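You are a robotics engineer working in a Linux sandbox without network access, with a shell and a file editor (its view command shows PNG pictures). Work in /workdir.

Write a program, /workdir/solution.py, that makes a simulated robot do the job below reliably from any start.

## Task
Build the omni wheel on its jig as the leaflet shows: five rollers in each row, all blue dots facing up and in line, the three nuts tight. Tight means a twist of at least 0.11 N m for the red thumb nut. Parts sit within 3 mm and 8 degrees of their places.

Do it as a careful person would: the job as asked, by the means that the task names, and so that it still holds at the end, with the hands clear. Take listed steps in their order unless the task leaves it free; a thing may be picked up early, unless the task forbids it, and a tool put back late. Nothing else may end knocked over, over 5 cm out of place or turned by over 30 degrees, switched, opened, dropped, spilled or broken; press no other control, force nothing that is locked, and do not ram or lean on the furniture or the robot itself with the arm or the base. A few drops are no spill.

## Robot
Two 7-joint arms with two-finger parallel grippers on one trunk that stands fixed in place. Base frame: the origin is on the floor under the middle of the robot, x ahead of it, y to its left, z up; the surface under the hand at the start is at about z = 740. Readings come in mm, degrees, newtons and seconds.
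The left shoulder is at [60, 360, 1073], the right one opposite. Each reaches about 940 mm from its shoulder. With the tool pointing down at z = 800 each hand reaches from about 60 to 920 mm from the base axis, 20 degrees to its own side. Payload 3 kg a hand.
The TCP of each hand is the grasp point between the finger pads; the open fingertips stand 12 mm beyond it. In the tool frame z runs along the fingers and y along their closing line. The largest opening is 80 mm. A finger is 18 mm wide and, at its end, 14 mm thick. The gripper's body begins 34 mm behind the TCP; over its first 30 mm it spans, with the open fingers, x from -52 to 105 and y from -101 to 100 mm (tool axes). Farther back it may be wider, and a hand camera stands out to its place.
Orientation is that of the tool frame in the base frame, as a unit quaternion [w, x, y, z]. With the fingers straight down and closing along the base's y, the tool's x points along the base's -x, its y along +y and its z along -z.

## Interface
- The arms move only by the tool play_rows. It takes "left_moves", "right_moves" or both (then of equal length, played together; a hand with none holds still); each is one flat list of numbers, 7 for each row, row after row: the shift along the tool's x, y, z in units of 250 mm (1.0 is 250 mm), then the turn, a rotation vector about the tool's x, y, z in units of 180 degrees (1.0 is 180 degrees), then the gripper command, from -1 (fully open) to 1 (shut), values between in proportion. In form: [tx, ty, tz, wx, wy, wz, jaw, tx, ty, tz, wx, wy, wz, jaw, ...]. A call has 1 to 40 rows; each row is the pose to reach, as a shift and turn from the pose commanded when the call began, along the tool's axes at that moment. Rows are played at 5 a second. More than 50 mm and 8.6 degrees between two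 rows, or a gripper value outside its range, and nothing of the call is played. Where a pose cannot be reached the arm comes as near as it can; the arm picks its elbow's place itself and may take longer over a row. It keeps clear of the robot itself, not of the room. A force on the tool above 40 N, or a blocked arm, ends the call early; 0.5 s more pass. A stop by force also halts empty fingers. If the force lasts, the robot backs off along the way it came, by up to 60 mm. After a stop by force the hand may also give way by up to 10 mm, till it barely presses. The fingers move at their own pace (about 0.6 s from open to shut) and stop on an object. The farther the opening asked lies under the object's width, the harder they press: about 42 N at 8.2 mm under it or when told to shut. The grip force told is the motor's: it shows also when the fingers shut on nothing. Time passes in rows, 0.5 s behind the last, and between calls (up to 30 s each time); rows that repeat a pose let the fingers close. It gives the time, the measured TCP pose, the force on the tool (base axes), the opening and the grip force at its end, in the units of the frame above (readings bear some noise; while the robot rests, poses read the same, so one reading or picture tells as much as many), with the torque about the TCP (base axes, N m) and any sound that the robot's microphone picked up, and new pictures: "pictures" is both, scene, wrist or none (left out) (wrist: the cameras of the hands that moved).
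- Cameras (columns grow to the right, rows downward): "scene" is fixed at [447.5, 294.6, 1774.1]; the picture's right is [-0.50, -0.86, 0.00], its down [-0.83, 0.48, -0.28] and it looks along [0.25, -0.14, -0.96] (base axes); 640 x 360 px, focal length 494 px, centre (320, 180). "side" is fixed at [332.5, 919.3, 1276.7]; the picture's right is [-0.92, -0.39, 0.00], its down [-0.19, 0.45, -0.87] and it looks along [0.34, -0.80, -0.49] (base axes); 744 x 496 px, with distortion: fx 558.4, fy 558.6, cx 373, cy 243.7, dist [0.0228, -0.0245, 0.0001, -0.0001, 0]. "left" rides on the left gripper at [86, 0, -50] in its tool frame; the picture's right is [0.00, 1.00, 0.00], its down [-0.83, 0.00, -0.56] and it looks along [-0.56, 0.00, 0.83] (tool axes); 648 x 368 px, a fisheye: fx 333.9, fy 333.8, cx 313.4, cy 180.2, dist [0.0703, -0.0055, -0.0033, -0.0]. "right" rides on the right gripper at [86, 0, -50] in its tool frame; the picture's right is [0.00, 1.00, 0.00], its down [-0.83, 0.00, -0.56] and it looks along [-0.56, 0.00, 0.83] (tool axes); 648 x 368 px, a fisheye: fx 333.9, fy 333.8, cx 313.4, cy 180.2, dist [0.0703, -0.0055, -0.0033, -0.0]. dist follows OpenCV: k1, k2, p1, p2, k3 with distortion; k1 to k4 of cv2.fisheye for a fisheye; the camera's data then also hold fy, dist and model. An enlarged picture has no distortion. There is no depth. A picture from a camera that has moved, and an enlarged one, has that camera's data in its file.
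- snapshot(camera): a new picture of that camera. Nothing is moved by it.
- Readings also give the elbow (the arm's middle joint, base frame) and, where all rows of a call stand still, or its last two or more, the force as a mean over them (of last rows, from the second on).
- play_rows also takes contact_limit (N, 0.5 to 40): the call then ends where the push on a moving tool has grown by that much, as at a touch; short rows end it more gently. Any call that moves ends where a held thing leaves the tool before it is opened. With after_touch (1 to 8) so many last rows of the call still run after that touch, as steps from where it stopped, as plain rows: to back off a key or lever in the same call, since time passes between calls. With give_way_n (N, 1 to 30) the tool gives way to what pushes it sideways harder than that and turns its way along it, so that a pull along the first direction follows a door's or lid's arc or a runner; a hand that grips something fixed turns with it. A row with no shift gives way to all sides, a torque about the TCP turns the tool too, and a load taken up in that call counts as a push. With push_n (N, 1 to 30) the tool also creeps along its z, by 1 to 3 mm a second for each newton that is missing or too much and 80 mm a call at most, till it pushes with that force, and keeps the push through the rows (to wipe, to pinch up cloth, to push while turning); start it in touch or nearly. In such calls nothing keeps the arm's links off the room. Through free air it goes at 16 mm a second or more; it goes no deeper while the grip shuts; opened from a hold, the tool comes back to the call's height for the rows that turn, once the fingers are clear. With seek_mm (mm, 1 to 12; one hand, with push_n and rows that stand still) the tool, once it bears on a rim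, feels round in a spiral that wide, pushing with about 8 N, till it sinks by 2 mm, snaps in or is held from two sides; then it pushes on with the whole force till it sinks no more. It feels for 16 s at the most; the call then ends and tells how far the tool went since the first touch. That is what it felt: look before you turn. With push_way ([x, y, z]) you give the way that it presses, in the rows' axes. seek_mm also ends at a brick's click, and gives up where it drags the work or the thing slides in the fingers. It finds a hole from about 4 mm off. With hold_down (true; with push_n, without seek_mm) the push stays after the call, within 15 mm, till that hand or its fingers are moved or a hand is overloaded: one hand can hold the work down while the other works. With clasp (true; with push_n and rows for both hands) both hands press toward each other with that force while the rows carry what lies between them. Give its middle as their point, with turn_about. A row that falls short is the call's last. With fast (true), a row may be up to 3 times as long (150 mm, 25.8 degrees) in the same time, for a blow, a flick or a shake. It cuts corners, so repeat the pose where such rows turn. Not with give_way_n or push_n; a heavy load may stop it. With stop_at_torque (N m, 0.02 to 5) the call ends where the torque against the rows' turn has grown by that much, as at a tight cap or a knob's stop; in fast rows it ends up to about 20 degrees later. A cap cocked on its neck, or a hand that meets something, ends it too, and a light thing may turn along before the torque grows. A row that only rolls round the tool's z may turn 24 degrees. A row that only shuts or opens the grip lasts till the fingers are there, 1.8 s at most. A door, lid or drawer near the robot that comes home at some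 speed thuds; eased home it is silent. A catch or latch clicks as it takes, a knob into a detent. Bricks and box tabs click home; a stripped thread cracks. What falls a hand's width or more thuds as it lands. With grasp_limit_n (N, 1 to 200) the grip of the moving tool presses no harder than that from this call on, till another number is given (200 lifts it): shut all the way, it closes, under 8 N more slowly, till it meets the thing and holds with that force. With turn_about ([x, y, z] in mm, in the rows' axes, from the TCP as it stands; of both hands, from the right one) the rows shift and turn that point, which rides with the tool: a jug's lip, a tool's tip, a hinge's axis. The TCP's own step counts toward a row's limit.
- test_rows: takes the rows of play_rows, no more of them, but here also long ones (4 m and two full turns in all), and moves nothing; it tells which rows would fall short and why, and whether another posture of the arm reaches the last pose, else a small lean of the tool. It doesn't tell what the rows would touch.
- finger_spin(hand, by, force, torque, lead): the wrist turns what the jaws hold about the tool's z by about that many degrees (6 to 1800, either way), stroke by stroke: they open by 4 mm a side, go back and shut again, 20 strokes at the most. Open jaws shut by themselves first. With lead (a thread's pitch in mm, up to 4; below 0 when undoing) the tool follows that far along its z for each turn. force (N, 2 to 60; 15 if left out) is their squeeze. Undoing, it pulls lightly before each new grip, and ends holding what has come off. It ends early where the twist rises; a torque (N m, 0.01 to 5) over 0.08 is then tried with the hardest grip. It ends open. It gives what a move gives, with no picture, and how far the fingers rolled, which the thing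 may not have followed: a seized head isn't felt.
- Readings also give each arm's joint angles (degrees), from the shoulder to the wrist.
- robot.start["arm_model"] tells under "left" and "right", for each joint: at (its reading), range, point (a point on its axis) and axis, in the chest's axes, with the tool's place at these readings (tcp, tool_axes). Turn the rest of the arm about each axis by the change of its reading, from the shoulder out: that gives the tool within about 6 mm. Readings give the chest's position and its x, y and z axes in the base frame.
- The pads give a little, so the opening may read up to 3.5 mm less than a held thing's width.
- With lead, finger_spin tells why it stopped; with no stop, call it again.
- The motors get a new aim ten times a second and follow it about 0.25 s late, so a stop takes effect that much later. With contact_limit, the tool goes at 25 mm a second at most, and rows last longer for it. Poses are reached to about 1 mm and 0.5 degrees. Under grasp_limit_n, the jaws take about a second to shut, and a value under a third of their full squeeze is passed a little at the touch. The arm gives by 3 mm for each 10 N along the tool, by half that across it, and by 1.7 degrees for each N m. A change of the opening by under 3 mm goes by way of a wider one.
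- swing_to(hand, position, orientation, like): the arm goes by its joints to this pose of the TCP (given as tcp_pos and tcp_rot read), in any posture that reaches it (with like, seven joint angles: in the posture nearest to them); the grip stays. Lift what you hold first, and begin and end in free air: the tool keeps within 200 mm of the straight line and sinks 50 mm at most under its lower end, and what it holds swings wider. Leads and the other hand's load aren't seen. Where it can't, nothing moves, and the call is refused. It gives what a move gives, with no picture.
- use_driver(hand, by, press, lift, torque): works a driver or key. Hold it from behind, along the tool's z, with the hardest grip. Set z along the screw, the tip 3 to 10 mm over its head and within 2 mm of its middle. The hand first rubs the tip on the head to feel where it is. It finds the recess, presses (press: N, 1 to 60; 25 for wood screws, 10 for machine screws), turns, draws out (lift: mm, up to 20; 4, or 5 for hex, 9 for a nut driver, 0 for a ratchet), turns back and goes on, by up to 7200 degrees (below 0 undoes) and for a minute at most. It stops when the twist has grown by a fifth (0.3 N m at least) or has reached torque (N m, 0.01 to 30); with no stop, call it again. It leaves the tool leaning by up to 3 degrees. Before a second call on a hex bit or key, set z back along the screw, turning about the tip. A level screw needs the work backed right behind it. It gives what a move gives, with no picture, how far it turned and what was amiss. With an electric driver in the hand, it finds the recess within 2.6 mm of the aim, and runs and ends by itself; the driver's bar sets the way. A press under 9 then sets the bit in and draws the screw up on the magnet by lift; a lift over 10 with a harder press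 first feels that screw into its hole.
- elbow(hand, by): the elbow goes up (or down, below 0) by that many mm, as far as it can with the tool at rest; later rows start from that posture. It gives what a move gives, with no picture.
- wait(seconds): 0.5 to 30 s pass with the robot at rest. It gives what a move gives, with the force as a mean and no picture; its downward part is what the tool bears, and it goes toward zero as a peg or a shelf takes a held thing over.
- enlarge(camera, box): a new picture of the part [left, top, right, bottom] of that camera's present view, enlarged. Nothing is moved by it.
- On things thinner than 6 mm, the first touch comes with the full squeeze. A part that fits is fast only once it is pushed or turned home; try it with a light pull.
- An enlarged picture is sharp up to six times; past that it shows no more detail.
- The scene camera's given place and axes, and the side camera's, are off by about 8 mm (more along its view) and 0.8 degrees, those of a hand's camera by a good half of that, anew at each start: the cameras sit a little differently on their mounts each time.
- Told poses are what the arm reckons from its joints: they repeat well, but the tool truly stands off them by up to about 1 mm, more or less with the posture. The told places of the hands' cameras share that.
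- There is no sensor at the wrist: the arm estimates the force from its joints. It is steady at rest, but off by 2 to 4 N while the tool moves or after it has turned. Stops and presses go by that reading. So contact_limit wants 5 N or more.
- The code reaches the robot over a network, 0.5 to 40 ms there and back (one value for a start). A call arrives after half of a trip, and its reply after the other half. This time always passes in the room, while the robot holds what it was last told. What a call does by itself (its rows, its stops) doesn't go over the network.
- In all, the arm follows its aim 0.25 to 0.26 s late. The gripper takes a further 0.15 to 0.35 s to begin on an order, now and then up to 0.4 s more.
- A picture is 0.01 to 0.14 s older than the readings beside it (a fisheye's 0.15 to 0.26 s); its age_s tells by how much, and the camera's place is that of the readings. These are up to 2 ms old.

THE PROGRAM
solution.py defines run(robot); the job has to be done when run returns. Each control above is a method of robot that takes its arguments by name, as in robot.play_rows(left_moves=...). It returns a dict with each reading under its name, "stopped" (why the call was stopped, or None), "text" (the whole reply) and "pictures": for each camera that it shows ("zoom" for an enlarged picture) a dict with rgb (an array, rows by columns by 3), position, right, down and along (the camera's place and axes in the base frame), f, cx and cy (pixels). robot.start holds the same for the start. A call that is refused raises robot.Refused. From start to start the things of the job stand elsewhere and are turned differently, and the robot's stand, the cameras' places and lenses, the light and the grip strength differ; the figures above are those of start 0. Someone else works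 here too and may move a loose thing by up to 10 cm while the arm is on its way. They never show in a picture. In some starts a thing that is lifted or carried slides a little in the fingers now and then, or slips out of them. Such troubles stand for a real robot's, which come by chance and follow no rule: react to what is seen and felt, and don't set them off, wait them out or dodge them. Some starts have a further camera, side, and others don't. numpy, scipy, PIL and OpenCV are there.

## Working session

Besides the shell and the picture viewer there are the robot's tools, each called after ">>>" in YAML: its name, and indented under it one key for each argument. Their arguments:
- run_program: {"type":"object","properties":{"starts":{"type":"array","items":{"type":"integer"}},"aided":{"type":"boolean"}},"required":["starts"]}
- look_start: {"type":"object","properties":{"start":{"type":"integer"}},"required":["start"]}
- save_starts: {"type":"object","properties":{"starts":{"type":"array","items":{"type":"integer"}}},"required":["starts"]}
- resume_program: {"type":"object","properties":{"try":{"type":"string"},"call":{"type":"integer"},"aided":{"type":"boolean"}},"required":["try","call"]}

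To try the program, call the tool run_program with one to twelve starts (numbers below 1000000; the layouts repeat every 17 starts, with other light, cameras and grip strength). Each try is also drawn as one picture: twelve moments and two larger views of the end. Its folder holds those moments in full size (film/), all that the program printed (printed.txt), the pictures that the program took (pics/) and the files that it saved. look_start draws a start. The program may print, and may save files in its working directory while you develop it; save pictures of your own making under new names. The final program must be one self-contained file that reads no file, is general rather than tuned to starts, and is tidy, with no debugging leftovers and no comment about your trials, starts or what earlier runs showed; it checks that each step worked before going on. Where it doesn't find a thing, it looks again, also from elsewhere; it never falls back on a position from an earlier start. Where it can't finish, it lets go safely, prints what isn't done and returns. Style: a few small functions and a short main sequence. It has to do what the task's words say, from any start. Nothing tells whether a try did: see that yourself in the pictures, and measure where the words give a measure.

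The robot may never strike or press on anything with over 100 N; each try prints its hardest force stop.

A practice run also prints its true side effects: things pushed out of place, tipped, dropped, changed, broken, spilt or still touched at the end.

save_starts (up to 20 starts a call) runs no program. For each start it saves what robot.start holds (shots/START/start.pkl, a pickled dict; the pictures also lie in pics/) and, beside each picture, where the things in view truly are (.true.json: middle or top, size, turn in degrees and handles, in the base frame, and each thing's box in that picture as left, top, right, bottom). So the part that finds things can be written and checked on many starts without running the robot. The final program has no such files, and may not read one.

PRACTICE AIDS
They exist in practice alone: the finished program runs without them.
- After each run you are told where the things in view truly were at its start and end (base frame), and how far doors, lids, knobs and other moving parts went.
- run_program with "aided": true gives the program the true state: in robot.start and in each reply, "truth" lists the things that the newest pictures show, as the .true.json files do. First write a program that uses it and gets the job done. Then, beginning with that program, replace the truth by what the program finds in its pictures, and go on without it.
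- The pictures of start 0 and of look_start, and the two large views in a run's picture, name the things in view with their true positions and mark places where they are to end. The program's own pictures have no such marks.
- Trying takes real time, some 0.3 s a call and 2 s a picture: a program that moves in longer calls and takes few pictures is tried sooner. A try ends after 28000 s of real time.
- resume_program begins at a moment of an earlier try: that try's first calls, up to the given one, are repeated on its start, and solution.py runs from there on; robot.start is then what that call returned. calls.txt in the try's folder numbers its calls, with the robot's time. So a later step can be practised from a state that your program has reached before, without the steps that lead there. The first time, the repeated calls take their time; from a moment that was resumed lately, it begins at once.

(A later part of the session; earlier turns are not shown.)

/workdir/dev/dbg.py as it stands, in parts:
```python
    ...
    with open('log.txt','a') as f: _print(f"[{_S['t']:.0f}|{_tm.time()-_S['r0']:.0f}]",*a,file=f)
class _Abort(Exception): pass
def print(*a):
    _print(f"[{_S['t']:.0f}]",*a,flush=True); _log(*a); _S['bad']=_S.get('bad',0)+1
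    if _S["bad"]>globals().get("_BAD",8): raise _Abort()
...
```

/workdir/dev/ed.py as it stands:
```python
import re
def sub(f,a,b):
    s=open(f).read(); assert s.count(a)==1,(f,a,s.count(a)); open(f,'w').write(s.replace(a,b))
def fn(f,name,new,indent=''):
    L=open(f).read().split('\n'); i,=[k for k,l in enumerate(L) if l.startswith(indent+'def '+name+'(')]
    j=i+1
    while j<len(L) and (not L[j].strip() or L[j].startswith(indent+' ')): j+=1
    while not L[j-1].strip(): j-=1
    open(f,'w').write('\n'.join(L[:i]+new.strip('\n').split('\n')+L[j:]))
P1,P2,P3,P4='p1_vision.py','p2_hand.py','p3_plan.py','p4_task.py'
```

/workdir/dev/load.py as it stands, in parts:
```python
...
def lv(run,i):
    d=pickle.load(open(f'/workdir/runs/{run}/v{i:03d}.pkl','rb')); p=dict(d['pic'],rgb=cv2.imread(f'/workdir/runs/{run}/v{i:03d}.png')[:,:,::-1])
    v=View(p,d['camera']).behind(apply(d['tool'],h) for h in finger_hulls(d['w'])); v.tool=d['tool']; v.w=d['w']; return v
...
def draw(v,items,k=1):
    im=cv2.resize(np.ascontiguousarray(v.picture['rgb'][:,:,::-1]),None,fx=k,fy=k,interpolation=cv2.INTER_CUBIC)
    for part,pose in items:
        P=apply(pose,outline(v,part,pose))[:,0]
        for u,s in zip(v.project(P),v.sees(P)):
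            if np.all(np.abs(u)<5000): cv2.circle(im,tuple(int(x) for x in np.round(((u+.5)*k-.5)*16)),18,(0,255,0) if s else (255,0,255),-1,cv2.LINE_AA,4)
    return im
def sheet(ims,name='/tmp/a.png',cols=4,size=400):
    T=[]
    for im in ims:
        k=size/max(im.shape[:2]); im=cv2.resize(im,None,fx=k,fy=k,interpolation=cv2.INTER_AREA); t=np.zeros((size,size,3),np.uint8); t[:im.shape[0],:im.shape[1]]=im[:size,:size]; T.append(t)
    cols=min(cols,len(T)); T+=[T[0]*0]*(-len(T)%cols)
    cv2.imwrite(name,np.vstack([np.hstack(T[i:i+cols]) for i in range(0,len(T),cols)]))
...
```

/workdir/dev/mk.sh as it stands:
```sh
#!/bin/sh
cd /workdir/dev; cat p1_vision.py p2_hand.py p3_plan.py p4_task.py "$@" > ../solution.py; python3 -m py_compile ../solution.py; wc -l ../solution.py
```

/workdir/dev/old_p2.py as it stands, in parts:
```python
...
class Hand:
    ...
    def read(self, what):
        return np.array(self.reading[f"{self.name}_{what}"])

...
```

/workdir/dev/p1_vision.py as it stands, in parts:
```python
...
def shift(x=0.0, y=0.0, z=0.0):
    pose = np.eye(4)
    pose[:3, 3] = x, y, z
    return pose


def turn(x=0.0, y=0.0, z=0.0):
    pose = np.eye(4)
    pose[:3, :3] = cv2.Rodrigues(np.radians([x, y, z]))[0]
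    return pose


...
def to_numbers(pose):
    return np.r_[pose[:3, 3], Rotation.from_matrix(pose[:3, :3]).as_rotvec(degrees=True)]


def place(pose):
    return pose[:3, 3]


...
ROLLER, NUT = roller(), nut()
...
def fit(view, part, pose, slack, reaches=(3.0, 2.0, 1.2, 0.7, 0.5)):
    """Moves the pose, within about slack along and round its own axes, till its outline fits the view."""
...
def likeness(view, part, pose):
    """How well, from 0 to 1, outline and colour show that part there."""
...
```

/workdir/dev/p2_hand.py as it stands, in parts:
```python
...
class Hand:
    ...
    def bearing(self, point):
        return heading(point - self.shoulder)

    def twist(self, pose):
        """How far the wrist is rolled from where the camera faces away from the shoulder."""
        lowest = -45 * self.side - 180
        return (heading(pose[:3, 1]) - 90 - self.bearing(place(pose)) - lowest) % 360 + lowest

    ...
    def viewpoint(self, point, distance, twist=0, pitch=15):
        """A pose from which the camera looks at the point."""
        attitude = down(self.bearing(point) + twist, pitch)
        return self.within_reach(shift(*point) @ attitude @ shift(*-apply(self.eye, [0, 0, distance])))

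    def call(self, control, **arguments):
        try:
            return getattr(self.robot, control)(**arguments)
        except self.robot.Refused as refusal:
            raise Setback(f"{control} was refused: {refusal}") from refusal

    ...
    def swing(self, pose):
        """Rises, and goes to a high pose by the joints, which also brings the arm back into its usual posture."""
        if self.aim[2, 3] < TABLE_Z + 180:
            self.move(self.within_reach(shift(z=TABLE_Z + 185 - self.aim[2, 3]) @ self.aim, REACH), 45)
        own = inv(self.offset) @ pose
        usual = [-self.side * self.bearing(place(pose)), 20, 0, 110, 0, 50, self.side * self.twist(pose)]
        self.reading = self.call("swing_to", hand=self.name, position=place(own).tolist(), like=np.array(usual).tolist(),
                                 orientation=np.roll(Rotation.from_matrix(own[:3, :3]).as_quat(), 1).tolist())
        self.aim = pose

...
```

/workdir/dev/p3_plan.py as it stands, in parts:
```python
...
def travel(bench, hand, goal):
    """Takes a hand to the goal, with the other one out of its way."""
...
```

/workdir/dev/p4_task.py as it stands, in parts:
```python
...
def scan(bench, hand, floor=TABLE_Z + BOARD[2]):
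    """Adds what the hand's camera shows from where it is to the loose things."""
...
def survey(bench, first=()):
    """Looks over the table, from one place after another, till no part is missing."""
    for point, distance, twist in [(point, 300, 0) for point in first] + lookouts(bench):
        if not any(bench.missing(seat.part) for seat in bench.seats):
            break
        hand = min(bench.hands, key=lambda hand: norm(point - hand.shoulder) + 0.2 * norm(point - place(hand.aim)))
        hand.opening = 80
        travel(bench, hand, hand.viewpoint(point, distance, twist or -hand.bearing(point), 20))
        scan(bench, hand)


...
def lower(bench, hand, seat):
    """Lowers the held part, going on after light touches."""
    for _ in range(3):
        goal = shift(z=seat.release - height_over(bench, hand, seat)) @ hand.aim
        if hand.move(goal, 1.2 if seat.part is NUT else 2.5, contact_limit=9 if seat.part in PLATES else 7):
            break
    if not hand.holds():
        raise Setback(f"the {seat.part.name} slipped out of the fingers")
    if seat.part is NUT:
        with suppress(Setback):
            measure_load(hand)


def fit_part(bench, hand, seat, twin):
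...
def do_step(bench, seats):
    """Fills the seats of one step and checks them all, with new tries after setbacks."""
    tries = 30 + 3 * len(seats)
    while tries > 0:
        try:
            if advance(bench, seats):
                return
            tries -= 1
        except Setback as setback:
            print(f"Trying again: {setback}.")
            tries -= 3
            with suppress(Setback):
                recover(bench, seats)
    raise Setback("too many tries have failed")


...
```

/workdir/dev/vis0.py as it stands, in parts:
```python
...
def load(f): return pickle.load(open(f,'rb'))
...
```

```bash
cd /workdir/dev && cat > /tmp/e.py <<'E'
from ed import *
sub(P2,'''        usual = [-self.side * self.bearing(place(pose)), 20, 0, 110, 0, 50, self.side * self.twist(pose)]
        self.reading = self.call("swing_to", hand=self.name, position=place(own).tolist(), like=np.array(usual).tolist(),
''','''        usual = np.array([-self.side * self.bearing(place(pose)), 20, 0, 110, 0, 50, self.side * self.twist(pose)])
        self.reading = self.call("swing_to", hand=self.name, position=place(own).tolist(), like=usual.tolist(),
''')
sub(P4,'''        travel(bench, hand, hand.viewpoint(point, distance, twist or -hand.bearing(point), 20))
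        scan(bench, hand)
''','''        with suppress(Setback):
            travel(bench, hand, hand.viewpoint(point, distance, twist or -hand.bearing(point), 20))
            scan(bench, hand)
''')
sub(P4,'''    except Setback as setback:
        print(f"Stopped: {setback}. Not done''','''    except Exception as trouble:
        print(f"Stopped: {trouble}. Not done''')
sub('dbg.py','class _Abort(Exception)','class _Abort(BaseException)')
E
PYTHONPATH=. python3 /tmp/e.py; ./mk.sh dbg.py
```

```text
1382 ../solution.py
```

>>> run_program:
  starts: [29,30,31,32,33,38,39,40]

```text
start 29: the program ran to its end; ended at 1039 s after 654 calls; force stops 0; side effects: none; picture: runs/032_start29/film.png
truly, at the start (base frame, mm): orange middle plate middle [747.0, 120.0, 774.0], turned -90.0 degrees; silver side plate middle [748.0, -260.0, 767.0], turned -90.0 degrees; black roller middle [524.0, 173.0, 759.0], turned -102.0 degrees; black roller middle [454.0, -24.0, 751.0], turned 31.0 degrees; black roller middle [517.0, -18.0, 759.0], turned 54.0 degrees; black roller middle [567.0, 92.0, 759.0], turned 81.0 degrees; black roller middle [740.0, 318.0, 751.0], turned -18.0 degrees; black roller middle [732.0, -380.0, 759.0], turned 15.0 degrees; black roller middle [509.0, -128.0, 759.0], turned 119.0 degrees; black roller middle [477.0, -209.0, 751.0], turned 91.0 degrees; black roller middle [620.0, -356.0, 759.0], turned 101.0 degrees; black roller middle [778.0, -129.0, 759.0], turned 85.0 degrees; red thumb nut middle [524.0, -304.0, 753.0], turned 35.0 degrees; red thumb nut middle [604.0, 182.0, 753.0], turned -145.0 degrees; red thumb nut middle [521.0, -362.0, 753.0], turned 29.0 degrees; silver wheel hub middle [674.0, -70.0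, 791.0], turned -90.0 degrees
truly, at the end (base frame, mm): orange middle plate middle [676.0, -69.0, 790.0], turned -92.0 degrees; silver side plate middle [677.0, -70.0, 807.0], turned -92.0 degrees; black roller middle [661.0, -21.0, 799.0], turned -164.0 degrees; black roller middle [658.0, -117.0, 799.0], turned 160.0 degrees; black roller middle [689.0, -118.0, 776.0], turned 16.0 degrees; black roller middle [635.0, -38.0, 776.0], turned 52.0 degrees; black roller middle [718.0, -42.0, 799.0], turned -56.0 degrees; black roller middle [625.0, -67.0, 799.0], turned 88.0 degrees; black roller middle [633.0, -98.0, 776.0], turned 124.0 degrees; black roller middle [692.0, -22.0, 776.0], turned 160.0 degrees; black roller middle [715.0, -101.0, 799.0], turned 52.0 degrees; black roller middle [726.0, -71.0, 776.0], turned 88.0 degrees; red thumb nut middle [664.0, -88.0, 817.0], turned -175.0 degrees; red thumb nut middle [666.0, -51.0, 817.0], turned 170.0 degrees; red thumb nut middle [697.0, -70.0, 817.0], turned 114.0 degrees
[214] Trying again: the roller is no longer there.
[389] Trying again: the right hand didn't arrive: stopped in row 14 (right hand): the held thing left the tool; the commanded pose is now the measured one.
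[1035] The wheel is built.

start 30: the program ran to its end; ended at 1074 s after 683 calls; force stops 0; side effects: none; picture: runs/032_start30/film.png
truly, at the start (base frame, mm): orange middle plate middle [747.0, 120.0, 774.0], turned -90.0 degrees; silver side plate middle [748.0, -260.0, 767.0], turned -90.0 degrees; black roller middle [511.0, -135.0, 759.0], turned 47.0 degrees; black roller middle [573.0, -33.0, 759.0], turned 53.0 degrees; black roller middle [554.0, 38.0, 759.0], turned -97.0 degrees; black roller middle [817.0, -9.0, 759.0], turned 15.0 degrees; black roller middle [529.0, 145.0, 759.0], turned 132.0 degrees; black roller middle [658.0, -392.0, 759.0], turned 136.0 degrees; black roller middle [428.0, 61.0, 751.0], turned -83.0 degrees; black roller middle [594.0, -232.0, 759.0], turned -120.0 degrees; black roller middle [552.0, -437.0, 751.0], turned -13.0 degrees; black roller middle [789.0, -156.0, 759.0], turned 116.0 degrees; red thumb nut middle [822.0, 148.0, 753.0], turned -126.0 degrees; red thumb nut middle [495.0, -365.0, 745.0], turned -178.0 degrees; red thumb nut middle [469.0, -267.0, 745.0], turned 159.0 degrees; silver wheel hub middle [674.0, -70.0, 791.0], turned -90.0 degrees
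truly, at the end (base frame, mm): orange middle plate middle [675.0, -69.0, 790.0], turned -92.0 degrees; silver side plate middle [676.0, -69.0, 807.0], turned -92.0 degrees; black roller middle [692.0, -21.0, 776.0], turned 160.0 degrees; black roller middle [689.0, -118.0, 776.0], turned 16.0 degrees; black roller middle [635.0, -38.0, 776.0], turned -128.0 degrees; black roller middle [716.0, -100.0, 799.0], turned -128.0 degrees; black roller middle [625.0, -66.0, 799.0], turned 88.0 degrees; black roller middle [658.0, -116.0, 799.0], turned 160.0 degrees; black roller middle [718.0, -40.0, 799.0], turned -56.0 degrees; black roller middle [633.0, -97.0, 776.0], turned -56.0 degrees; black roller middle [661.0, -20.0, 799.0], turned 16.0 degrees; black roller middle [726.0, -71.0, 776.0], turned 88.0 degrees; red thumb nut middle [664.0, -87.0, 817.0], turned -24.0 degrees; red thumb nut middle [696.0, -70.0, 817.0], turned -61.0 degrees; red thumb nut middle [665.0, -51.0, 817.0], turned -174.0 degrees
[507] Trying again: the nut has slid in the fingers.
[1069] The wheel is built.

start 31: the program ran to its end; ended at 1074 s after 674 calls; force stops 0; side effects: none; picture: runs/032_start31/film.png
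truly, at the start (base frame, mm): orange middle plate middle [747.0, 270.0, 774.0], turned -90.0 degrees; silver side plate middle [748.0, -110.0, 767.0], turned -90.0 degrees; black roller middle [474.0, -104.0, 751.0], turned -131.0 degrees; black roller middle [508.0, 290.0, 759.0], turned 63.0 degrees; black roller middle [493.0, 348.0, 755.0], turned 12.0 degrees; black roller middle [694.0, 384.0, 759.0], turned -154.0 degrees; black roller middle [763.0, 172.0, 759.0], turned 84.0 degrees; black roller middle [544.0, 19.0, 759.0], turned 164.0 degrees; black roller middle [835.0, 79.0, 759.0], turned 109.0 degrees; black roller middle [726.0, -243.0, 759.0], turned 92.0 degrees; black roller middle [630.0, -233.0, 759.0], turned 162.0 degrees; black roller middle [621.0, -130.0, 759.0], turned 61.0 degrees; red thumb nut middle [786.0, -23.0, 753.0], turned -125.0 degrees; red thumb nut middle [540.0, -198.0, 753.0], turned -53.0 degrees; red thumb nut middle [617.0, -24.0, 753.0], turned -13.0 degrees; silver wheel hub middle [674.0, 80.0, 791.0], turned -90.0 degrees
truly, at the end (base frame, mm): orange middle plate middle [675.0, 80.0, 790.0], turned -92.0 degrees; silver side plate middle [676.0, 80.0, 807.0], turned -92.0 degrees; black roller middle [717.0, 108.0, 799.0], turned -56.0 degrees; black roller middle [715.0, 48.0, 799.0], turned 52.0 degrees; black roller middle [660.0, 128.0, 799.0], turned 16.0 degrees; black roller middle [689.0, 31.0, 776.0], turned -164.0 degrees; black roller middle [635.0, 111.0, 776.0], turned 52.0 degrees; black roller middle [692.0, 128.0, 776.0], turned 161.0 degrees; black roller middle [726.0, 78.0, 776.0], turned 88.0 degrees; black roller middle [624.0, 82.0, 799.0], turned 88.0 degrees; black roller middle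 [657.0, 32.0, 799.0], turned 160.0 degrees; black roller middle [632.0, 51.0, 776.0], turned 124.0 degrees; red thumb nut middle [664.0, 62.0, 817.0], turned 53.0 degrees; red thumb nut middle [696.0, 79.0, 817.0], turned 40.0 degrees; red thumb nut middle [665.0, 98.0, 817.0], turned -30.0 degrees
[325] Trying again: the roller is no longer there.
[1069] The wheel is built.

start 32: the program ran to its end; ended at 1067 s after 673 calls; force stops 0; side effects: none; picture: runs/032_start32/film.png
truly, at the start (base frame, mm): orange middle plate middle [747.0, 120.0, 774.0], turned -90.0 degrees; silver side plate middle [748.0, -260.0, 767.0], turned -90.0 degrees; black roller middle [534.0, 10.0, 759.0], turned 0.0 degrees; black roller middle [478.0, 316.0, 751.0], turned 34.0 degrees; black roller middle [507.0, -66.0, 759.0], turned -10.0 degrees; black roller middle [438.0, 102.0, 751.0], turned -11.0 degrees; black roller middle [527.0, 108.0, 759.0], turned 3.0 degrees; black roller middle [790.0, -104.0, 759.0], turned 119.0 degrees; black roller middle [563.0, -442.0, 751.0], turned -173.0 degrees; black roller middle [473.0, -173.0, 751.0], turned -131.0 degrees; black roller middle [545.0, -244.0, 759.0], turned -87.0 degrees; black roller middle [406.0, -243.0, 751.0], turned -79.0 degrees; red thumb nut middle [699.0, 246.0, 753.0], turned 112.0 degrees; red thumb nut middle [821.0, 51.0, 753.0], turned 142.0 degrees; red thumb nut middle [492.0, -362.0, 745.0], turned 99.0 degrees; silver wheel hub middle [674.0, -70.0, 791.0], turned -90.0 degrees
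truly, at the end (base frame, mm): orange middle plate middle [674.0, -69.0, 790.0], turned -92.0 degrees; silver side plate middle [676.0, -69.0, 807.0], turned -92.0 degrees; black roller middle [689.0, -118.0, 776.0], turned 16.0 degrees; black roller middle [657.0, -117.0, 799.0], turned -20.0 degrees; black roller middle [632.0, -97.0, 776.0], turned -56.0 degrees; black roller middle [661.0, -20.0, 799.0], turned 16.0 degrees; black roller middle [691.0, -22.0, 776.0], turned -20.0 degrees; black roller middle [725.0, -71.0, 776.0], turned 88.0 degrees; black roller middle [717.0, -41.0, 799.0], turned -56.0 degrees; black roller middle [715.0, -100.0, 799.0], turned -128.0 degrees; black roller middle [634.0, -38.0, 776.0], turned -128.0 degrees; black roller middle [624.0, -67.0, 799.0], turned -92.0 degrees; red thumb nut middle [665.0, -51.0, 817.0], turned 130.0 degrees; red thumb nut middle [663.0, -87.0, 817.0], turned -138.0 degrees; red thumb nut middle [696.0, -70.0, 817.0], turned -151.0 degrees
[482] Trying again: the nut is no longer there.
[657] Trying again: the nut has slid in the fingers.
[1063] The wheel is built.

start 33: the program ran to its end; ended at 974 s after 604 calls; force stops 0; side effects: none; picture: runs/032_start33/film.png
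truly, at the start (base frame, mm): orange middle plate middle [747.0, 170.0, 774.0], turned -90.0 degrees; silver side plate middle [748.0, -210.0, 767.0], turned -90.0 degrees; black roller middle [471.0, 320.0, 751.0], turned -141.0 degrees; black roller middle [517.0, 128.0, 759.0], turned -134.0 degrees; black roller middle [460.0, 215.0, 751.0], turned 82.0 degrees; black roller middle [647.0, 289.0, 759.0], turned 149.0 degrees; black roller middle [559.0, 349.0, 751.0], turned 46.0 degrees; black roller middle [458.0, -195.0, 751.0], turned 50.0 degrees; black roller middle [578.0, -328.0, 759.0], turned -15.0 degrees; black roller middle [471.0, -50.0, 751.0], turned 155.0 degrees; black roller middle [688.0, -325.0, 759.0], turned -57.0 degrees; black roller middle [614.0, -242.0, 759.0], turned -109.0 degrees; red thumb nut middle [554.0, -57.0, 753.0], turned -72.0 degrees; red thumb nut middle [540.0, -267.0, 753.0], turned 44.0 degrees; red thumb nut middle [812.0, -71.0, 753.0], turned -137.0 degrees; silver wheel hub middle [674.0, -20.0, 791.0], turned -90.0 degrees
truly, at the end (base frame, mm): orange middle plate middle [676.0, -19.0, 790.0], turned -92.0 degrees; silver side plate middle [677.0, -19.0, 807.0], turned -92.0 degrees; black roller middle [718.0, 10.0, 799.0], turned -56.0 degrees; black roller middle [636.0, 12.0, 776.0], turned -128.0 degrees; black roller middle [717.0, -50.0, 799.0], turned 52.0 degrees; black roller middle [690.0, -68.0, 776.0], turned 16.0 degrees; black roller middle [662.0, 30.0, 799.0], turned 16.0 degrees; black roller middle [625.0, -17.0, 799.0], turned 88.0 degrees; black roller middle [658.0, -66.0, 799.0], turned -20.0 degrees; black roller middle [693.0, 29.0, 776.0], turned 160.0 degrees; black roller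 middle [727.0, -20.0, 776.0], turned -92.0 degrees; black roller middle [634.0, -47.0, 776.0], turned -56.0 degrees; red thumb nut middle [665.0, -37.0, 817.0], turned 61.0 degrees; red thumb nut middle [697.0, -20.0, 817.0], turned 148.0 degrees; red thumb nut middle [666.0, -1.0, 817.0], turned -130.0 degrees
[970] The wheel is built.

start 38: the program ran to its end; ended at 971 s after 615 calls; force stops 0; side effects: none; picture: runs/032_start38/film.png
truly, at the start (base frame, mm): orange middle plate middle [747.0, 120.0, 774.0], turned -90.0 degrees; silver side plate middle [748.0, -260.0, 767.0], turned -90.0 degrees; black roller middle [664.0, 326.0, 751.0], turned -179.0 degrees; black roller middle [508.0, -111.0, 759.0], turned 180.0 degrees; black roller middle [539.0, 114.0, 759.0], turned 177.0 degrees; black roller middle [706.0, 220.0, 759.0], turned 2.0 degrees; black roller middle [510.0, 253.0, 759.0], turned -120.0 degrees; black roller middle [460.0, 42.0, 751.0], turned 36.0 degrees; black roller middle [465.0, -343.0, 751.0], turned -47.0 degrees; black roller middle [605.0, -185.0, 760.0], turned -147.0 degrees; black roller middle [839.0, -151.0, 759.0], turned -119.0 degrees; black roller middle [774.0, -169.0, 759.0], turned -179.0 degrees; red thumb nut middle [792.0, -109.0, 753.0], turned -173.0 degrees; red thumb nut middle [717.0, -168.0, 753.0], turned 122.0 degrees; red thumb nut middle [654.0, -192.0, 753.0], turned -78.0 degrees; silver wheel hub middle [674.0, -70.0, 791.0], turned -90.0 degrees
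truly, at the end (base frame, mm): orange middle plate middle [676.0, -70.0, 790.0], turned -92.0 degrees; silver side plate middle [677.0, -70.0, 807.0], turned -92.0 degrees; black roller middle [718.0, -42.0, 799.0], turned 124.0 degrees; black roller middle [633.0, -98.0, 776.0], turned 124.0 degrees; black roller middle [693.0, -22.0, 776.0], turned 160.0 degrees; black roller middle [716.0, -100.0, 799.0], turned 52.0 degrees; black roller middle [625.0, -68.0, 799.0], turned -92.0 degrees; black roller middle [662.0, -21.0, 799.0], turned 16.0 degrees; black roller middle [659.0, -117.0, 799.0], turned -20.0 degrees; black roller middle [635.0, -38.0, 776.0], turned -128.0 degrees; black roller middle [727.0, -71.0, 776.0], turned -92.0 degrees; black roller middle [689.0, -118.0, 776.0], turned -164.0 degrees; red thumb nut middle [664.0, -87.0, 817.0], turned -133.0 degrees; red thumb nut middle [696.0, -70.0, 817.0], turned 178.0 degrees; red thumb nut middle [666.0, -51.0, 817.0], turned 2.0 degrees
[292] Trying again: the left hand didn't arrive: stopped in row 12 (left hand): the held thing left the tool; the commanded pose is now the measured one.
[966] The wheel is built.

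start 39: the program ran to its end; ended at 976 s after 592 calls; force stops 0; side effects: none; picture: runs/032_start39/film.png
truly, at the start (base frame, mm): orange middle plate middle [747.0, 170.0, 774.0], turned -90.0 degrees; silver side plate middle [748.0, -210.0, 767.0], turned -90.0 degrees; black roller middle [640.0, 242.0, 759.0], turned -112.0 degrees; black roller middle [511.0, 126.0, 759.0], turned -32.0 degrees; black roller middle [582.0, 222.0, 759.0], turned 101.0 degrees; black roller middle [642.0, 393.0, 751.0], turned -69.0 degrees; black roller middle [473.0, 155.0, 751.0], turned 143.0 degrees; black roller middle [624.0, 87.0, 759.0], turned -24.0 degrees; black roller middle [464.0, -60.0, 751.0], turned 129.0 degrees; black roller middle [458.0, -128.0, 751.0], turned 104.0 degrees; black roller middle [786.0, -21.0, 759.0], turned -119.0 degrees; black roller middle [572.0, -371.0, 755.0], turned 97.0 degrees; red thumb nut middle [715.0, 338.0, 745.0], turned 180.0 degrees; red thumb nut middle [431.0, 236.0, 745.0], turned 160.0 degrees; red thumb nut middle [523.0, -263.0, 753.0], turned -32.0 degrees; silver wheel hub middle [674.0, -20.0, 791.0], turned -90.0 degrees
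truly, at the end (base frame, mm): orange middle plate middle [674.0, -20.0, 790.0], turned -92.0 degrees; silver side plate middle [675.0, -20.0, 807.0], turned -92.0 degrees; black roller middle [688.0, -69.0, 776.0], turned -164.0 degrees; black roller middle [725.0, -22.0, 776.0], turned -92.0 degrees; black roller middle [623.0, -18.0, 799.0], turned 88.0 degrees; black roller middle [660.0, 29.0, 799.0], turned -164.0 degrees; black roller middle [714.0, -51.0, 799.0], turned 52.0 degrees; black roller middle [632.0, -48.0, 776.0], turned -56.0 degrees; black roller middle [691.0, 28.0, 776.0], turned 160.0 degrees; black roller middle [716.0, 8.0, 799.0], turned 124.0 degrees; black roller middle [634.0, 11.0, 776.0], turned -128.0 degrees; black roller middle [657.0, -68.0, 799.0], turned 160.0 degrees; red thumb nut middle [664.0, -1.0, 817.0], turned -155.0 degrees; red thumb nut middle [695.0, -21.0, 817.0], turned 165.0 degrees; red thumb nut middle [663.0, -38.0, 817.0], turned 126.0 degrees
[602] Trying again: the nut is no longer there.
[971] The wheel is built.

start 40: the program ran to its end; ended at 1073 s after 665 calls; force stops 0; side effects: none; picture: runs/032_start40/film.png
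truly, at the start (base frame, mm): orange middle plate middle [747.0, 270.0, 774.0], turned -90.0 degrees; silver side plate middle [748.0, -110.0, 767.0], turned -90.0 degrees; black roller middle [566.0, 56.0, 759.0], turned 2.0 degrees; black roller middle [522.0, -18.0, 759.0], turned -133.0 degrees; black roller middle [451.0, 270.0, 751.0], turned 40.0 degrees; black roller middle [801.0, 73.0, 759.0], turned 27.0 degrees; black roller middle [527.0, 385.0, 759.0], turned 169.0 degrees; black roller middle [488.0, 188.0, 753.0], turned -11.0 degrees; black roller middle [683.0, 180.0, 759.0], turned 12.0 degrees; black roller middle [648.0, -19.0, 759.0], turned -144.0 degrees; black roller middle [428.0, -146.0, 751.0], turned 115.0 degrees; black roller middle [513.0, 110.0, 759.0], turned -148.0 degrees; red thumb nut middle [594.0, 6.0, 753.0], turned 177.0 degrees; red thumb nut middle [532.0, -84.0, 753.0], turned 93.0 degrees; red thumb nut middle [580.0, 102.0, 753.0], turned 108.0 degrees; silver wheel hub middle [674.0, 80.0, 791.0], turned -90.0 degrees
truly, at the end (base frame, mm): orange middle plate middle [676.0, 82.0, 790.0], turned -92.0 degrees; silver side plate middle [677.0, 82.0, 807.0], turned -92.0 degrees; black roller middle [634.0, 54.0, 776.0], turned -56.0 degrees; black roller middle [718.0, 110.0, 799.0], turned -56.0 degrees; black roller middle [716.0, 52.0, 799.0], turned 52.0 degrees; black roller middle [727.0, 80.0, 776.0], turned 88.0 degrees; black roller middle [625.0, 85.0, 799.0], turned 88.0 degrees; black roller middle [662.0, 131.0, 799.0], turned 16.0 degrees; black roller middle [694.0, 130.0, 776.0], turned -20.0 degrees; black roller middle [636.0, 114.0, 776.0], turned -128.0 degrees; black roller middle [658.0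, 35.0, 799.0], turned 161.0 degrees; black roller middle [690.0, 33.0, 776.0], turned -164.0 degrees; red thumb nut middle [697.0, 81.0, 817.0], turned -152.0 degrees; red thumb nut middle [665.0, 64.0, 817.0], turned -126.0 degrees; red thumb nut middle [666.0, 101.0, 817.0], turned 85.0 degrees
[645] Trying again: the nut has slid in the fingers.
[677] Trying again: the nut has slid in the fingers.
[707] Trying again: the nut has slid in the fingers.
[1069] The wheel is built.
```

```bash
cd /workdir/runs; for s in 29 30 31 32 33 38 39 40; do echo == $s; grep -E "CAL" 032_start$s/log.txt | cut -c1-150; grep -E "wheel v|STEP|SCREW" 032_start$s/log.txt | sed -n '/STEP side/,$p' | sed -E 's/^\[([0-9]+)\|[0-9]+\] +wheel v[0-9]+ [0-9.]+ //; s/^\[.*\] (STEP|SCREW)/\1/' | tr -s ' ' | tr '\n' ' '; echo; done
```

```text
== 29
[33|53] CAL right [-1.3   2.62  1.24 -0.05 -0.08 -0.11] [675.8 -69.6 778.1   0.1   0. ]
[64|85] CAL left [ 4.59  3.02 -6.45  0.23  0.18  0.03] [675.4 -71.1 778.1   0.    0. ]
STEP side plate STEP nut [ 0.01 0.11 38.16 -0.68] SCREW [ 0.24 0.45 38.42 -1.18] [ 0.18 -0.17 38.08 -2.08] [-0.24 -0.25 37.81 -2.05] SCREW [-0.16 -0.35 37.95 -2. ] [-0.22 -0.22 37.92 -2.32] [ 0.12 -0.2 38.16 -2.32] SCREW [ 0.29 -0.19 38.25 -2.16] [ 0.46 0.3 38.11 -2.38] SCREW [ 0.49 -0. 38.03 -2.39] [ 0.54 0.2 38.07 -2.41] SCREW [ 0.17 -0.05 37.76 -2.44] [ 0.05 -0.03 37.69 -2.43] [ 0.49 0.23 38.15 -2.43] 
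== 30
[30|44] CAL right [-4.15  1.61  0.57 -0.24  0.78 -0.27] [675.2 -70.6 778.1   0.1   0. ]
[58|78] CAL left [ 2.51 -1.29  0.83 -0.03 -0.18 -0.05] [673.9 -71.2 778.1   0.1   0. ]
STEP side plate STEP nut [ 0.11 0.58 37.85 -0.25] [-0.92 1.07 37.32 -0.09] SCREW [-1.09 1.1 37.4 -0.45] [-1.42 0.96 37.23 -1.92] [ 0.03 0.69 37.42 -1.95] SCREW [-0.1 1.47 37.55 -1.94] [ 0.09 1.78 37.44 -2.05] [ 0.06 1.76 37.71 -2.1 ] SCREW [ 0.31 1.67 37.64 -1.37] [ 0.12 1.91 37.49 -1.99] SCREW [ 0.09 1.79 37.51 -2. ] [ 0.21 2.23 37.44 -2. ] SCREW [-0.89 1.87 37.34 -2.02] [-1.17 1.99 37.11 -1.96] [ 0.09 1.26 37.77 -2.09] 
== 31
[32|54] CAL right [ 4.73  4.17 -3.19  0.3  -0.18  0.08] [675.6  78.9 778.1  -0.1   0. ]
[64|89] CAL left [ 1.84 -4.52 -1.74  0.61 -0.32 -0.55] [674.   80.3 778.1   0.    0. ]
STEP side plate STEP nut [-0.49 0.07 37.76 -0.14] SCREW [-0.52 -0.11 37.69 -0.52] [-0.23 -0.61 37.74 -1.67] [ 0.04 -0.54 38.08 -1.63] SCREW [ 0.02 0.1 38.08 0.45] [-0.17 -0.03 37.74 -1.71] [-0.38 0.07 37.96 -1.77] SCREW [-0.3 -0.06 37.66 -1.63] [-0.3 -0.18 37.55 -1.76] SCREW [-0.45 -0.11 37.87 -1.74] [-1.08 0.53 37.59 -1.74] SCREW [-0.49 -0.35 37.72 -1.73] [-0.46 -0.52 37.77 -1.72] [-0.13 -0.07 38.02 -1.69] 
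== 32
[33|52] CAL right [-3.16  3.01 -8.29 -0.    0.09  0.35] [675.  -69.7 778.1  -0.    0. ]
[65|88] CAL left [-7.16  1.09 -3.87 -0.03  0.4  -0.1 ] [674.7 -68.4 778.1  -0.1   0. ]
STEP side plate STEP nut [ 0.12 -0.22 37.72 -0.57] SCREW [-0.15 -0.58 37.67 -1.45] [-0.52 0.06 37.67 -2.36] [-0.05 0.05 37.83 -2.37] [-0.23 0.28 37.93 -1.83] SCREW [-0.59 0.11 37.68 -1.52] [-0.7 0.72 37.85 -1.64] [-0.64 0.51 37.8 -2.27] [-0.39 0.62 38.03 -2.31] SCREW [-0.5 0.62 37.89 -2.11] [-0.76 0.72 37.87 -2.23] SCREW [-0.66 0.72 37.63 -2.25] [-0.84 0.75 37.87 -2.27] SCREW [-0.88 0.4 38.05 -2.33] [-0.78 0.29 37.86 -2.28] [-0.64 0.69 37.73 -2.21] 
== 33
[33|57] CAL right [-3.83 -1.62 -7.14  0.59 -0.02  0.37] [675.9 -19.2 778.1   0.2   0. ]
[65|94] CAL left [-1.21 -1.42 -3.08 -0.35 -0.    0.35] [677.2 -20.5 778.1   0.    0. ]
STEP side plate STEP nut [ 0.14 0.57 37.81 -0.15] SCREW [-0.33 0.58 37.81 -0.65] [ 0.03 0.38 37.71 -1.79] [ 0.3 0.56 37.92 -1.98] SCREW [ 0.4 0.54 38.03 -1.74] [ 0.99 0.53 38.02 -1.97] [ 0.8 0.58 37.98 -1.82] SCREW [ 0.88 0.7 38.05 -1.03] [ 0.73 0.9 37.99 -1.67] SCREW [ 1.02 1. 37.69 -1.72] [ 1.02 1.06 37.78 -1.78] SCREW [ 0.69 0.79 37.7 -1.82] [ 0.76 0.94 37.68 -1.73] [ 1.18 0.82 37.82 -1.69] 
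== 38
[33|54] CAL right [-1.31  3.3   3.52 -0.65  0.5   0.03] [674.6 -69.7 778.1   0.    0. ]
[61|88] CAL left [ 1.12 -2.59  6.67 -0.22 -0.13  0.38] [675.9 -68.6 778.1  -0.1   0. ]
STEP side plate STEP nut [ 0.34 -0.16 38.29 1.13] SCREW [ 0.26 -0.35 38.32 1.38] [ 0.43 -0.47 38.2 -1.84] [ 0.4 -0.66 38.45 -1.92] SCREW [ 0.18 -0.51 38.28 -1.71] [ 0.56 0.06 38.28 -1.97] [ 0.5 -0.24 37.82 -2.04] SCREW [ 0.84 -0.18 37.9 -0.82] [ 0.8 0.05 37.83 -1.93] SCREW [ 0.99 0.19 37.53 -1.93] [ 0.82 0.25 37.95 -2. ] SCREW [ 0.95 0.41 37.87 -2.03] [ 1.04 0.51 37.78 -2.05] [ 0.73 0.04 37.59 -2.05] 
== 39
[32|58] CAL right [-0.4  -0.77 -7.64  0.42 -0.   -0.64] [674.6 -20.  778.1   0.1   0. ]
[64|96] CAL left [-2.53 -1.21 -5.73  0.21  0.31 -0.17] [673.6 -20.3 778.1   0.1   0. ]
STEP side plate STEP nut [ 0.17 -0.06 38. -0.53] SCREW [ 0.06 0.05 38.26 -0.73] [-0.26 -0.48 38.15 -2.03] [-0.58 -0.06 38.47 -1.95] SCREW [-0.58 -0.23 38.37 -2. ] [-0.58 -0.65 38.43 -2.15] [-0.21 -0.95 38.34 -2.03] SCREW [ 0.03 -1.03 38.42 -1.69] [-0.4 -1.05 38.4 -2.02] SCREW [-0.57 -1.2 38.3 -2.06] [-0.67 -0.99 38.4 -2.08] SCREW [-0.5 -0.54 38.32 -2.08] [-0.95 -0.78 38.61 -1.95] [-0.58 -0.04 38.26 -1.92] 
== 40
[32|56] CAL right [ 2.51  0.05  3.6  -0.09 -0.18 -0.19] [675.2  80.9 778.1  -0.    0. ]
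[64|91] CAL left [ 2.72 -6.28 -0.65  0.   -0.32 -0.45] [677.   81.7 778.1   0.1   0. ]
STEP side plate STEP nut [ 0.01 0.08 37.82 -1.03] SCREW [ 0.14 0.24 37.89 -0.75] [-0.34 0.72 37.75 -2.11] [-0.04 0.89 37.84 -2.05] [ 0.08 0.82 37.75 -2.04] [-0.17 0.78 37.65 -2.01] [-0.23 1.13 37.6 -2.05] SCREW [-0.3 0.97 37.8 -1.85] [ 0.2 1.18 37.74 -1.97] [ 0.24 1.44 37.92 -1.94] SCREW [ 0.41 1.58 37.82 -1.43] [ 0.36 2.01 37.71 -2.05] SCREW [ 0.49 2.17 37.86 -2.04] [ 0.67 2.1 37.92 -2.02] SCREW [ 0.39 2.1 37.85 -2.01] [ 0.4 2.31 37.88 -2.07] [ 0.88 2.27 37.66 -2.04] 
```

View /workdir/runs/032_start40/film.png

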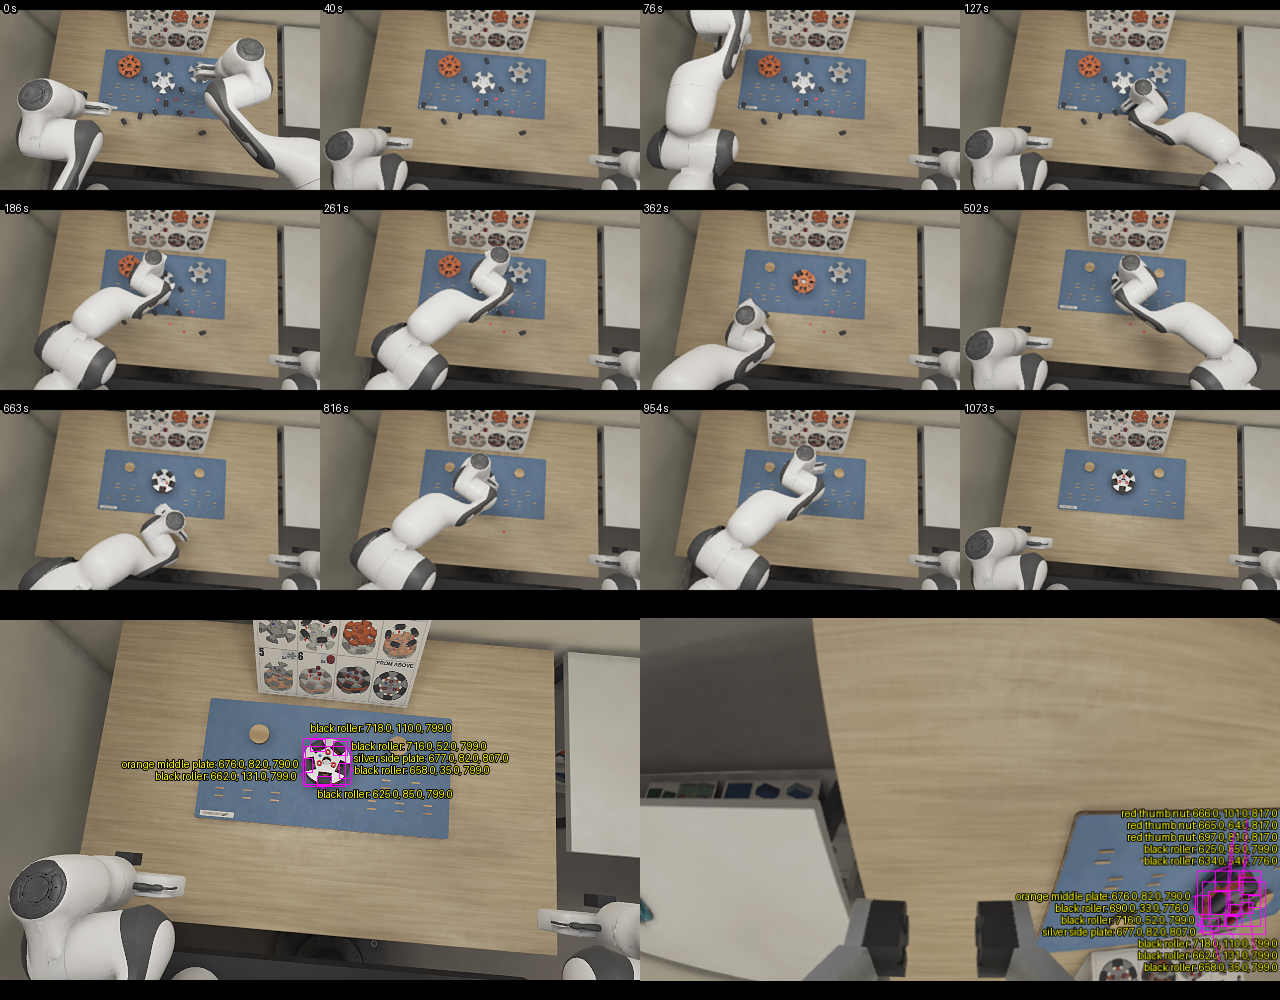

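```bash
cd /workdir/runs/032_start40; ls film; ls pics | head -8; cat > /tmp/t.py <<'E'
import cv2,numpy as np,glob
F=sorted(glob.glob('film/*.png')); print(F)
a=cv2.imread(F[1],0).astype(np.float32); b=cv2.imread([f for f in F if cv2.imread(f).shape==cv2.imread(F[1]).shape][11],0).astype(np.float32); print(a.shape)
for n,(x0,y0,x1,y1) in dict(pegsL=(212,150,305,195),pegsR=(345,160,435,200),label=(185,180,250,215),leaflet=(262,5,385,65),tablecorner=(520,315,575,350),tablecorner2=(125,5,170,40)).items():
    w=np.eye(2,3,dtype=np.float32); w[:,2]=x0,y0
    cc,w=cv2.findTransformECC(a[y0:y1,x0:x1],b,w,cv2.MOTION_TRANSLATION); print(n,round(cc,3),(w[:,2]-[x0,y0]).round(2))
E
python3 /tmp/t.py; grep -B8 -A3 "has slid" log.txt | cut -c1-200; for s in 30 32; do grep -B4 -A1 "has slid" ../032_start$s/log.txt | cut -c1-200; done
```

```text
00_0s.png
01_40s.png
02_76s.png
03_127s.png
04_186s.png
05_261s.png
06_362s.png
07_502s.png
08_663s.png
09_816s.png
10_954s.png
11_1073s.png
000_left.json
000_left.png
000_right.json
000_right.png
000_scene.json
000_scene.png
000_side.json
000_side.png
['film/00_0s.png', 'film/01_40s.png', 'film/02_76s.png', 'film/03_127s.png', 'film/04_186s.png', 'film/05_261s.png', 'film/06_362s.png', 'film/07_502s.png', 'film/08_663s.png', 'film/09_816s.png', 'film/10_954s.png', 'film/11_1073s.png']
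(400, 640)
pegsL 0.312 [-2.06 -0.69]
[623|1357]   wheel v112 0.93 [-0.34  0.72 37.75 -2.11]
[623|1359]   SEAT 14 True -0.4 v113 0.92 [ 0.57  0.24 -0.4  -0.29 -0.07 -0.11]
[623|1359] TIGHT
[623|1359] PICK nut [457.3  26.9 745.7  -0.    0.7]
[629|1365]   swing right 4.1s [ 0.    0.1  -0.5  -0.11  0.11  0.23] [-11.5, -43.8, -0.3, 166.4, -0.2, 57.6, -11.3] []
[633|1371]    rec v114 nut [457.  27. 746.] -> nut [458.1  26.3 744.2  -0.    0.6] 0.95
[641|1381] PICKED nut left grip 0 w 13.1 [457.   27.5 786.2 -45.  179.4] J [20.3, 27.7, 16.8, 131.9, -20.6, 22.3, 9.5]
[645|1392]   load v115 0.90 [-3.45  2.93  2.37  0.    7.74 -0.  ]
[645|1392] Trying again: the nut has slid in the fingers.
[655|1412]    rec v116 nut [456.  29. 749.] -> nut [459.4  26.4 744.1  -0.    0.6] 0.95
[655|1412] PUT [456.4  25.  809.7 -40.2 180. ]
[658|1416]   wheel v117 0.95 [-0.04  0.89 37.84 -2.05]
[658|1418]   SEAT 12 False 6.2 v118 0.00 [ 0.81  0.33  6.24  0.02 -0.02  0.06]
[658|1419]   SEAT 13 False 1.1 v119 0.00 [ 2.24 -0.5   1.13 -0.1  -0.42 -0.04]
[658|1421]   SEAT 14 True -1.8 v120 0.98 [ 0.27  1.38 -1.75  0.51 -0.03 -0.02]
[658|1422] SURVEY missing [0, 0, 0, 0] n 2
[658|1422] PICK nut [458.4  27.3 745.7  -0.    0.6]
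[663|1428]    rec v122 nut [458.  27. 746.] -> nut [458.7  26.1 744.2  -0.    0.6] 0.96
[674|1442] PICKED nut left grip 0 w 13.1 [457.5  27.2 786.2 -45.  179.4] J [19.9, 27.8, 17.1, 131.8, -21.0, 22.3, 9.6]
[677|1454]   load v123 0.91 [-3.41  2.85  2.34 -0.    7.79  0.  ]
[677|1454] Trying again: the nut has slid in the fingers.
[688|1477]    rec v124 nut [456.  29. 749.] -> nut [459.1  26.3 744.   -0.    0.6] 0.96
[688|1477] PUT [456.4  25.  809.7 -40.2 180. ]
[690|1481]   wheel v125 0.95 [ 0.08  0.82 37.75 -2.04]
[690|1483]   SEAT 12 False 4.0 v126 0.01 [ 1.81  0.05  4.01  0.   -0.01 -0.01]
[690|1486]   SEAT 13 False 6.6 v127 0.00 [-1.32 -0.7   6.57  0.01  0.03  0.01]
[690|1487]   SEAT 14 True -1.5 v128 0.97 [ 0.25  1.26 -1.52  0.46 -0.08  0.02]
[690|1489] SURVEY missing [0, 0, 0, 0] n 2
[690|1489] PICK nut [458.1  27.2 745.7  -0.    0.6]
[695|1495]    rec v130 nut [458.  27. 746.] -> nut [458.7  26.7 744.3  -0.    0.7] 0.93
[703|1507] PICKED nut left grip 0 w 13.1 [457.5  27.8 786.2 -45.  179.3] J [20.4, 27.7, 16.6, 132.1, -21.6, 21.7, 10.2]
[707|1517]   load v131 0.93 [-3.24  2.84  2.76  0.    8.05 -0.  ]
[707|1517] Trying again: the nut has slid in the fingers.
[718|1538]    rec v132 nut [456.  29. 749.] -> nut [459.9  25.5 744.1  -0.    0.7] 0.96
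[718|1538] PUT [456.4  25.  809.7 -40.2 180. ]
[720|1542]   wheel v133 0.95 [-0.17  0.78 37.65 -2.01]
[491|728]   swing right 3.0s [ 0.2  -0.2  -0.1   0.   -0.34  0.  ] [-11.3, -44.0, -0.5, 166.7, -0.3, 57.1, -11.5] []
[495|733]    rec v107 nut [822. 148. 754.] -> nut [823.  147.6 752.4  -0.    0.7] 0.99
[503|742] PICKED nut left grip 0 w 12.8 [821.6 147.9 794.2 -15.  179.3] J [11.1, 68.0, 8.7, 51.5, -9.5, 60.3, 4.2]
[507|753]   load v108 0.92 [-2.16 -1.6   2.26 -0.    7.3   0.  ]
[507|753] Trying again: the nut has slid in the fingers.
[518|767]    rec v109 nut [454.   0. 748.] -> nut [457.4  -2.7 744.3  -0.    0.6] 0.92
[641|1395]   swing right 4.3s [ 0.3  -0.2  -0.1   0.23 -0.11 -0.11] [-11.3, -44.1, -0.4, 166.7, -0.5, 57.2, -11.4] []
[645|1400]    rec v118 nut [698. 246. 754.] -> nut [699.7 246.6 752.3  -0.    0.6] 0.98
[653|1411] PICKED nut left grip 0 w 13.0 [698.2 246.8 794.2 -15.  179.4] J [2.5, 40.1, 7.7, 104.3, -8.2, 35.6, 0.3]
[657|1424]   load v119 0.23 [ 7.78  2.83 -8.16  0.    0.18  0.  ]
[657|1424] Trying again: the nut has slid in the fingers.
[668|1444]    rec v120 nut [464.  -3. 738.] -> nut [455.8   2.4 744.3  -0.    0.5] 0.94Traceback (most recent call last):
  File "/tmp/t.py", line 6, in <module>
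    cc,w=cv2.findTransformECC(a[y0:y1,x0:x1],b,w,cv2.MOTION_TRANSLATION); print(n,round(cc,3),(w[:,2]-[x0,y0]).round(2))
         ~~~~~~~~~~~~~~~~~~~~^^^^^^^^^^^^^^^^^^^^^^^^^^^^^^^^^^^^^^^^^^^
cv2.error: OpenCV(4.12.0) /io/opencv/modules/video/src/ecc.cpp:589: error: (-7:Iterations do not converge) The algorithm stopped before its convergence. The correlation is going to be minimized. Images may be uncorrelated or non-overlapped in function 'findTransformECC'
```

```bash
cd /workdir/dev; cat > /tmp/t.py <<'E'
exec(open('/workdir/dev/load.py').read())
ims=[]
for run,i in (('032_start40',115),('032_start30',108),('032_start32',119),('027_start2',179)):
    v=lv(run,i); tool=v.tool; held=inv(NUT.grips[0].pose); out=[]
    for tilt,z,x in product((0,-8,8),(0,3,-3,6),(0,-3,3)):
        p=fit(v,NUT,tool@shift(x,0,z)@turn(y=tilt)@held,[3,3,3,.05,1,.01]); out.append((likeness(v,NUT,p),p))
    print(run,[ (round(float(m),2)) for m,p in out]); b=max(out,key=lambda o:o[0])
    print(to_numbers(inv(tool@held)@out[0][1]),to_numbers(inv(tool@held)@b[1]))
    ims+=[draw(v,[(NUT,out[0][1])]),draw(v,[(NUT,b[1])])]
sheet(ims,size=400,cols=4)
E
python3 /tmp/t.py
```

```text
032_start40 [0.76, 0.66, 0.39, 0.35, 0.77, 0.3, 0.75, 0.36, 0.74, 0.44, 0.41, 0.25, 0.64, 0.72, 0.4, 0.38, 0.81, 0.4, 0.37, 0.21, 0.73, 0.33, 0.35, 0.29, 0.78, 0.9, 0.35, 0.43, 0.78, 0.44, 0.7, 0.32, 0.76, 0.21, 0.43, 0.19]
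[ 1.43  2.21 -0.7  -0.    0.1   0.  ] [-3.45  2.93  2.37  0.    7.74 -0.  ]
032_start30 [0.84, 0.73, 0.38, 0.49, 0.82, 0.23, 0.78, 0.2, 0.74, 0.25, 0.5, 0.24, 0.75, 0.75, 0.43, 0.3, 0.86, 0.57, 0.8, 0.27, 0.81, 0.22, 0.55, 0.26, 0.66, 0.81, 0.49, 0.52, 0.78, 0.29, 0.92, 0.75, 0.84, 0.25, 0.52, 0.22]
[ 1.03 -1.61  0.1  -0.    0.33  0.  ] [-2.16 -1.6   2.26 -0.    7.3   0.  ]
032_start32 [0.74, 0.3, 0.74, 0.8, 0.72, 0.45, 0.32, 0.34, 0.54, 0.17, 0.81, 0.13, 0.7, 0.26, 0.76, 0.78, 0.7, 0.47, 0.29, 0.25, 0.62, 0.52, 0.81, 0.31, 0.75, 0.66, 0.58, 0.8, 0.8, 0.23, 0.22, 0.28, 0.68, 0.3, 0.79, 0.23]
[-0.84  2.73 -0.66 -0.   -0.04  0.  ] [ 9.83  2.85 -9.77  0.   -7.35  0.  ]
027_start2 [0.59, 0.63, 0.45, 0.29, 0.56, 0.21, 0.78, 0.71, 0.59, 0.21, 0.29, 0.2, 0.58, 0.78, 0.46, 0.49, 0.85, 0.22, 0.77, 0.25, 0.63, 0.2, 0.34, 0.18, 0.47, 0.93, 0.28, 0.31, 0.44, 0.22, 0.63, 0.76, 0.49, 0.21, 0.22, 0.11]
[ 5.9   0.36 -3.68 -0.    0.22 -0.  ] [ 4.85 -2.13 -2.02 -0.    8.9   0.  ]
```

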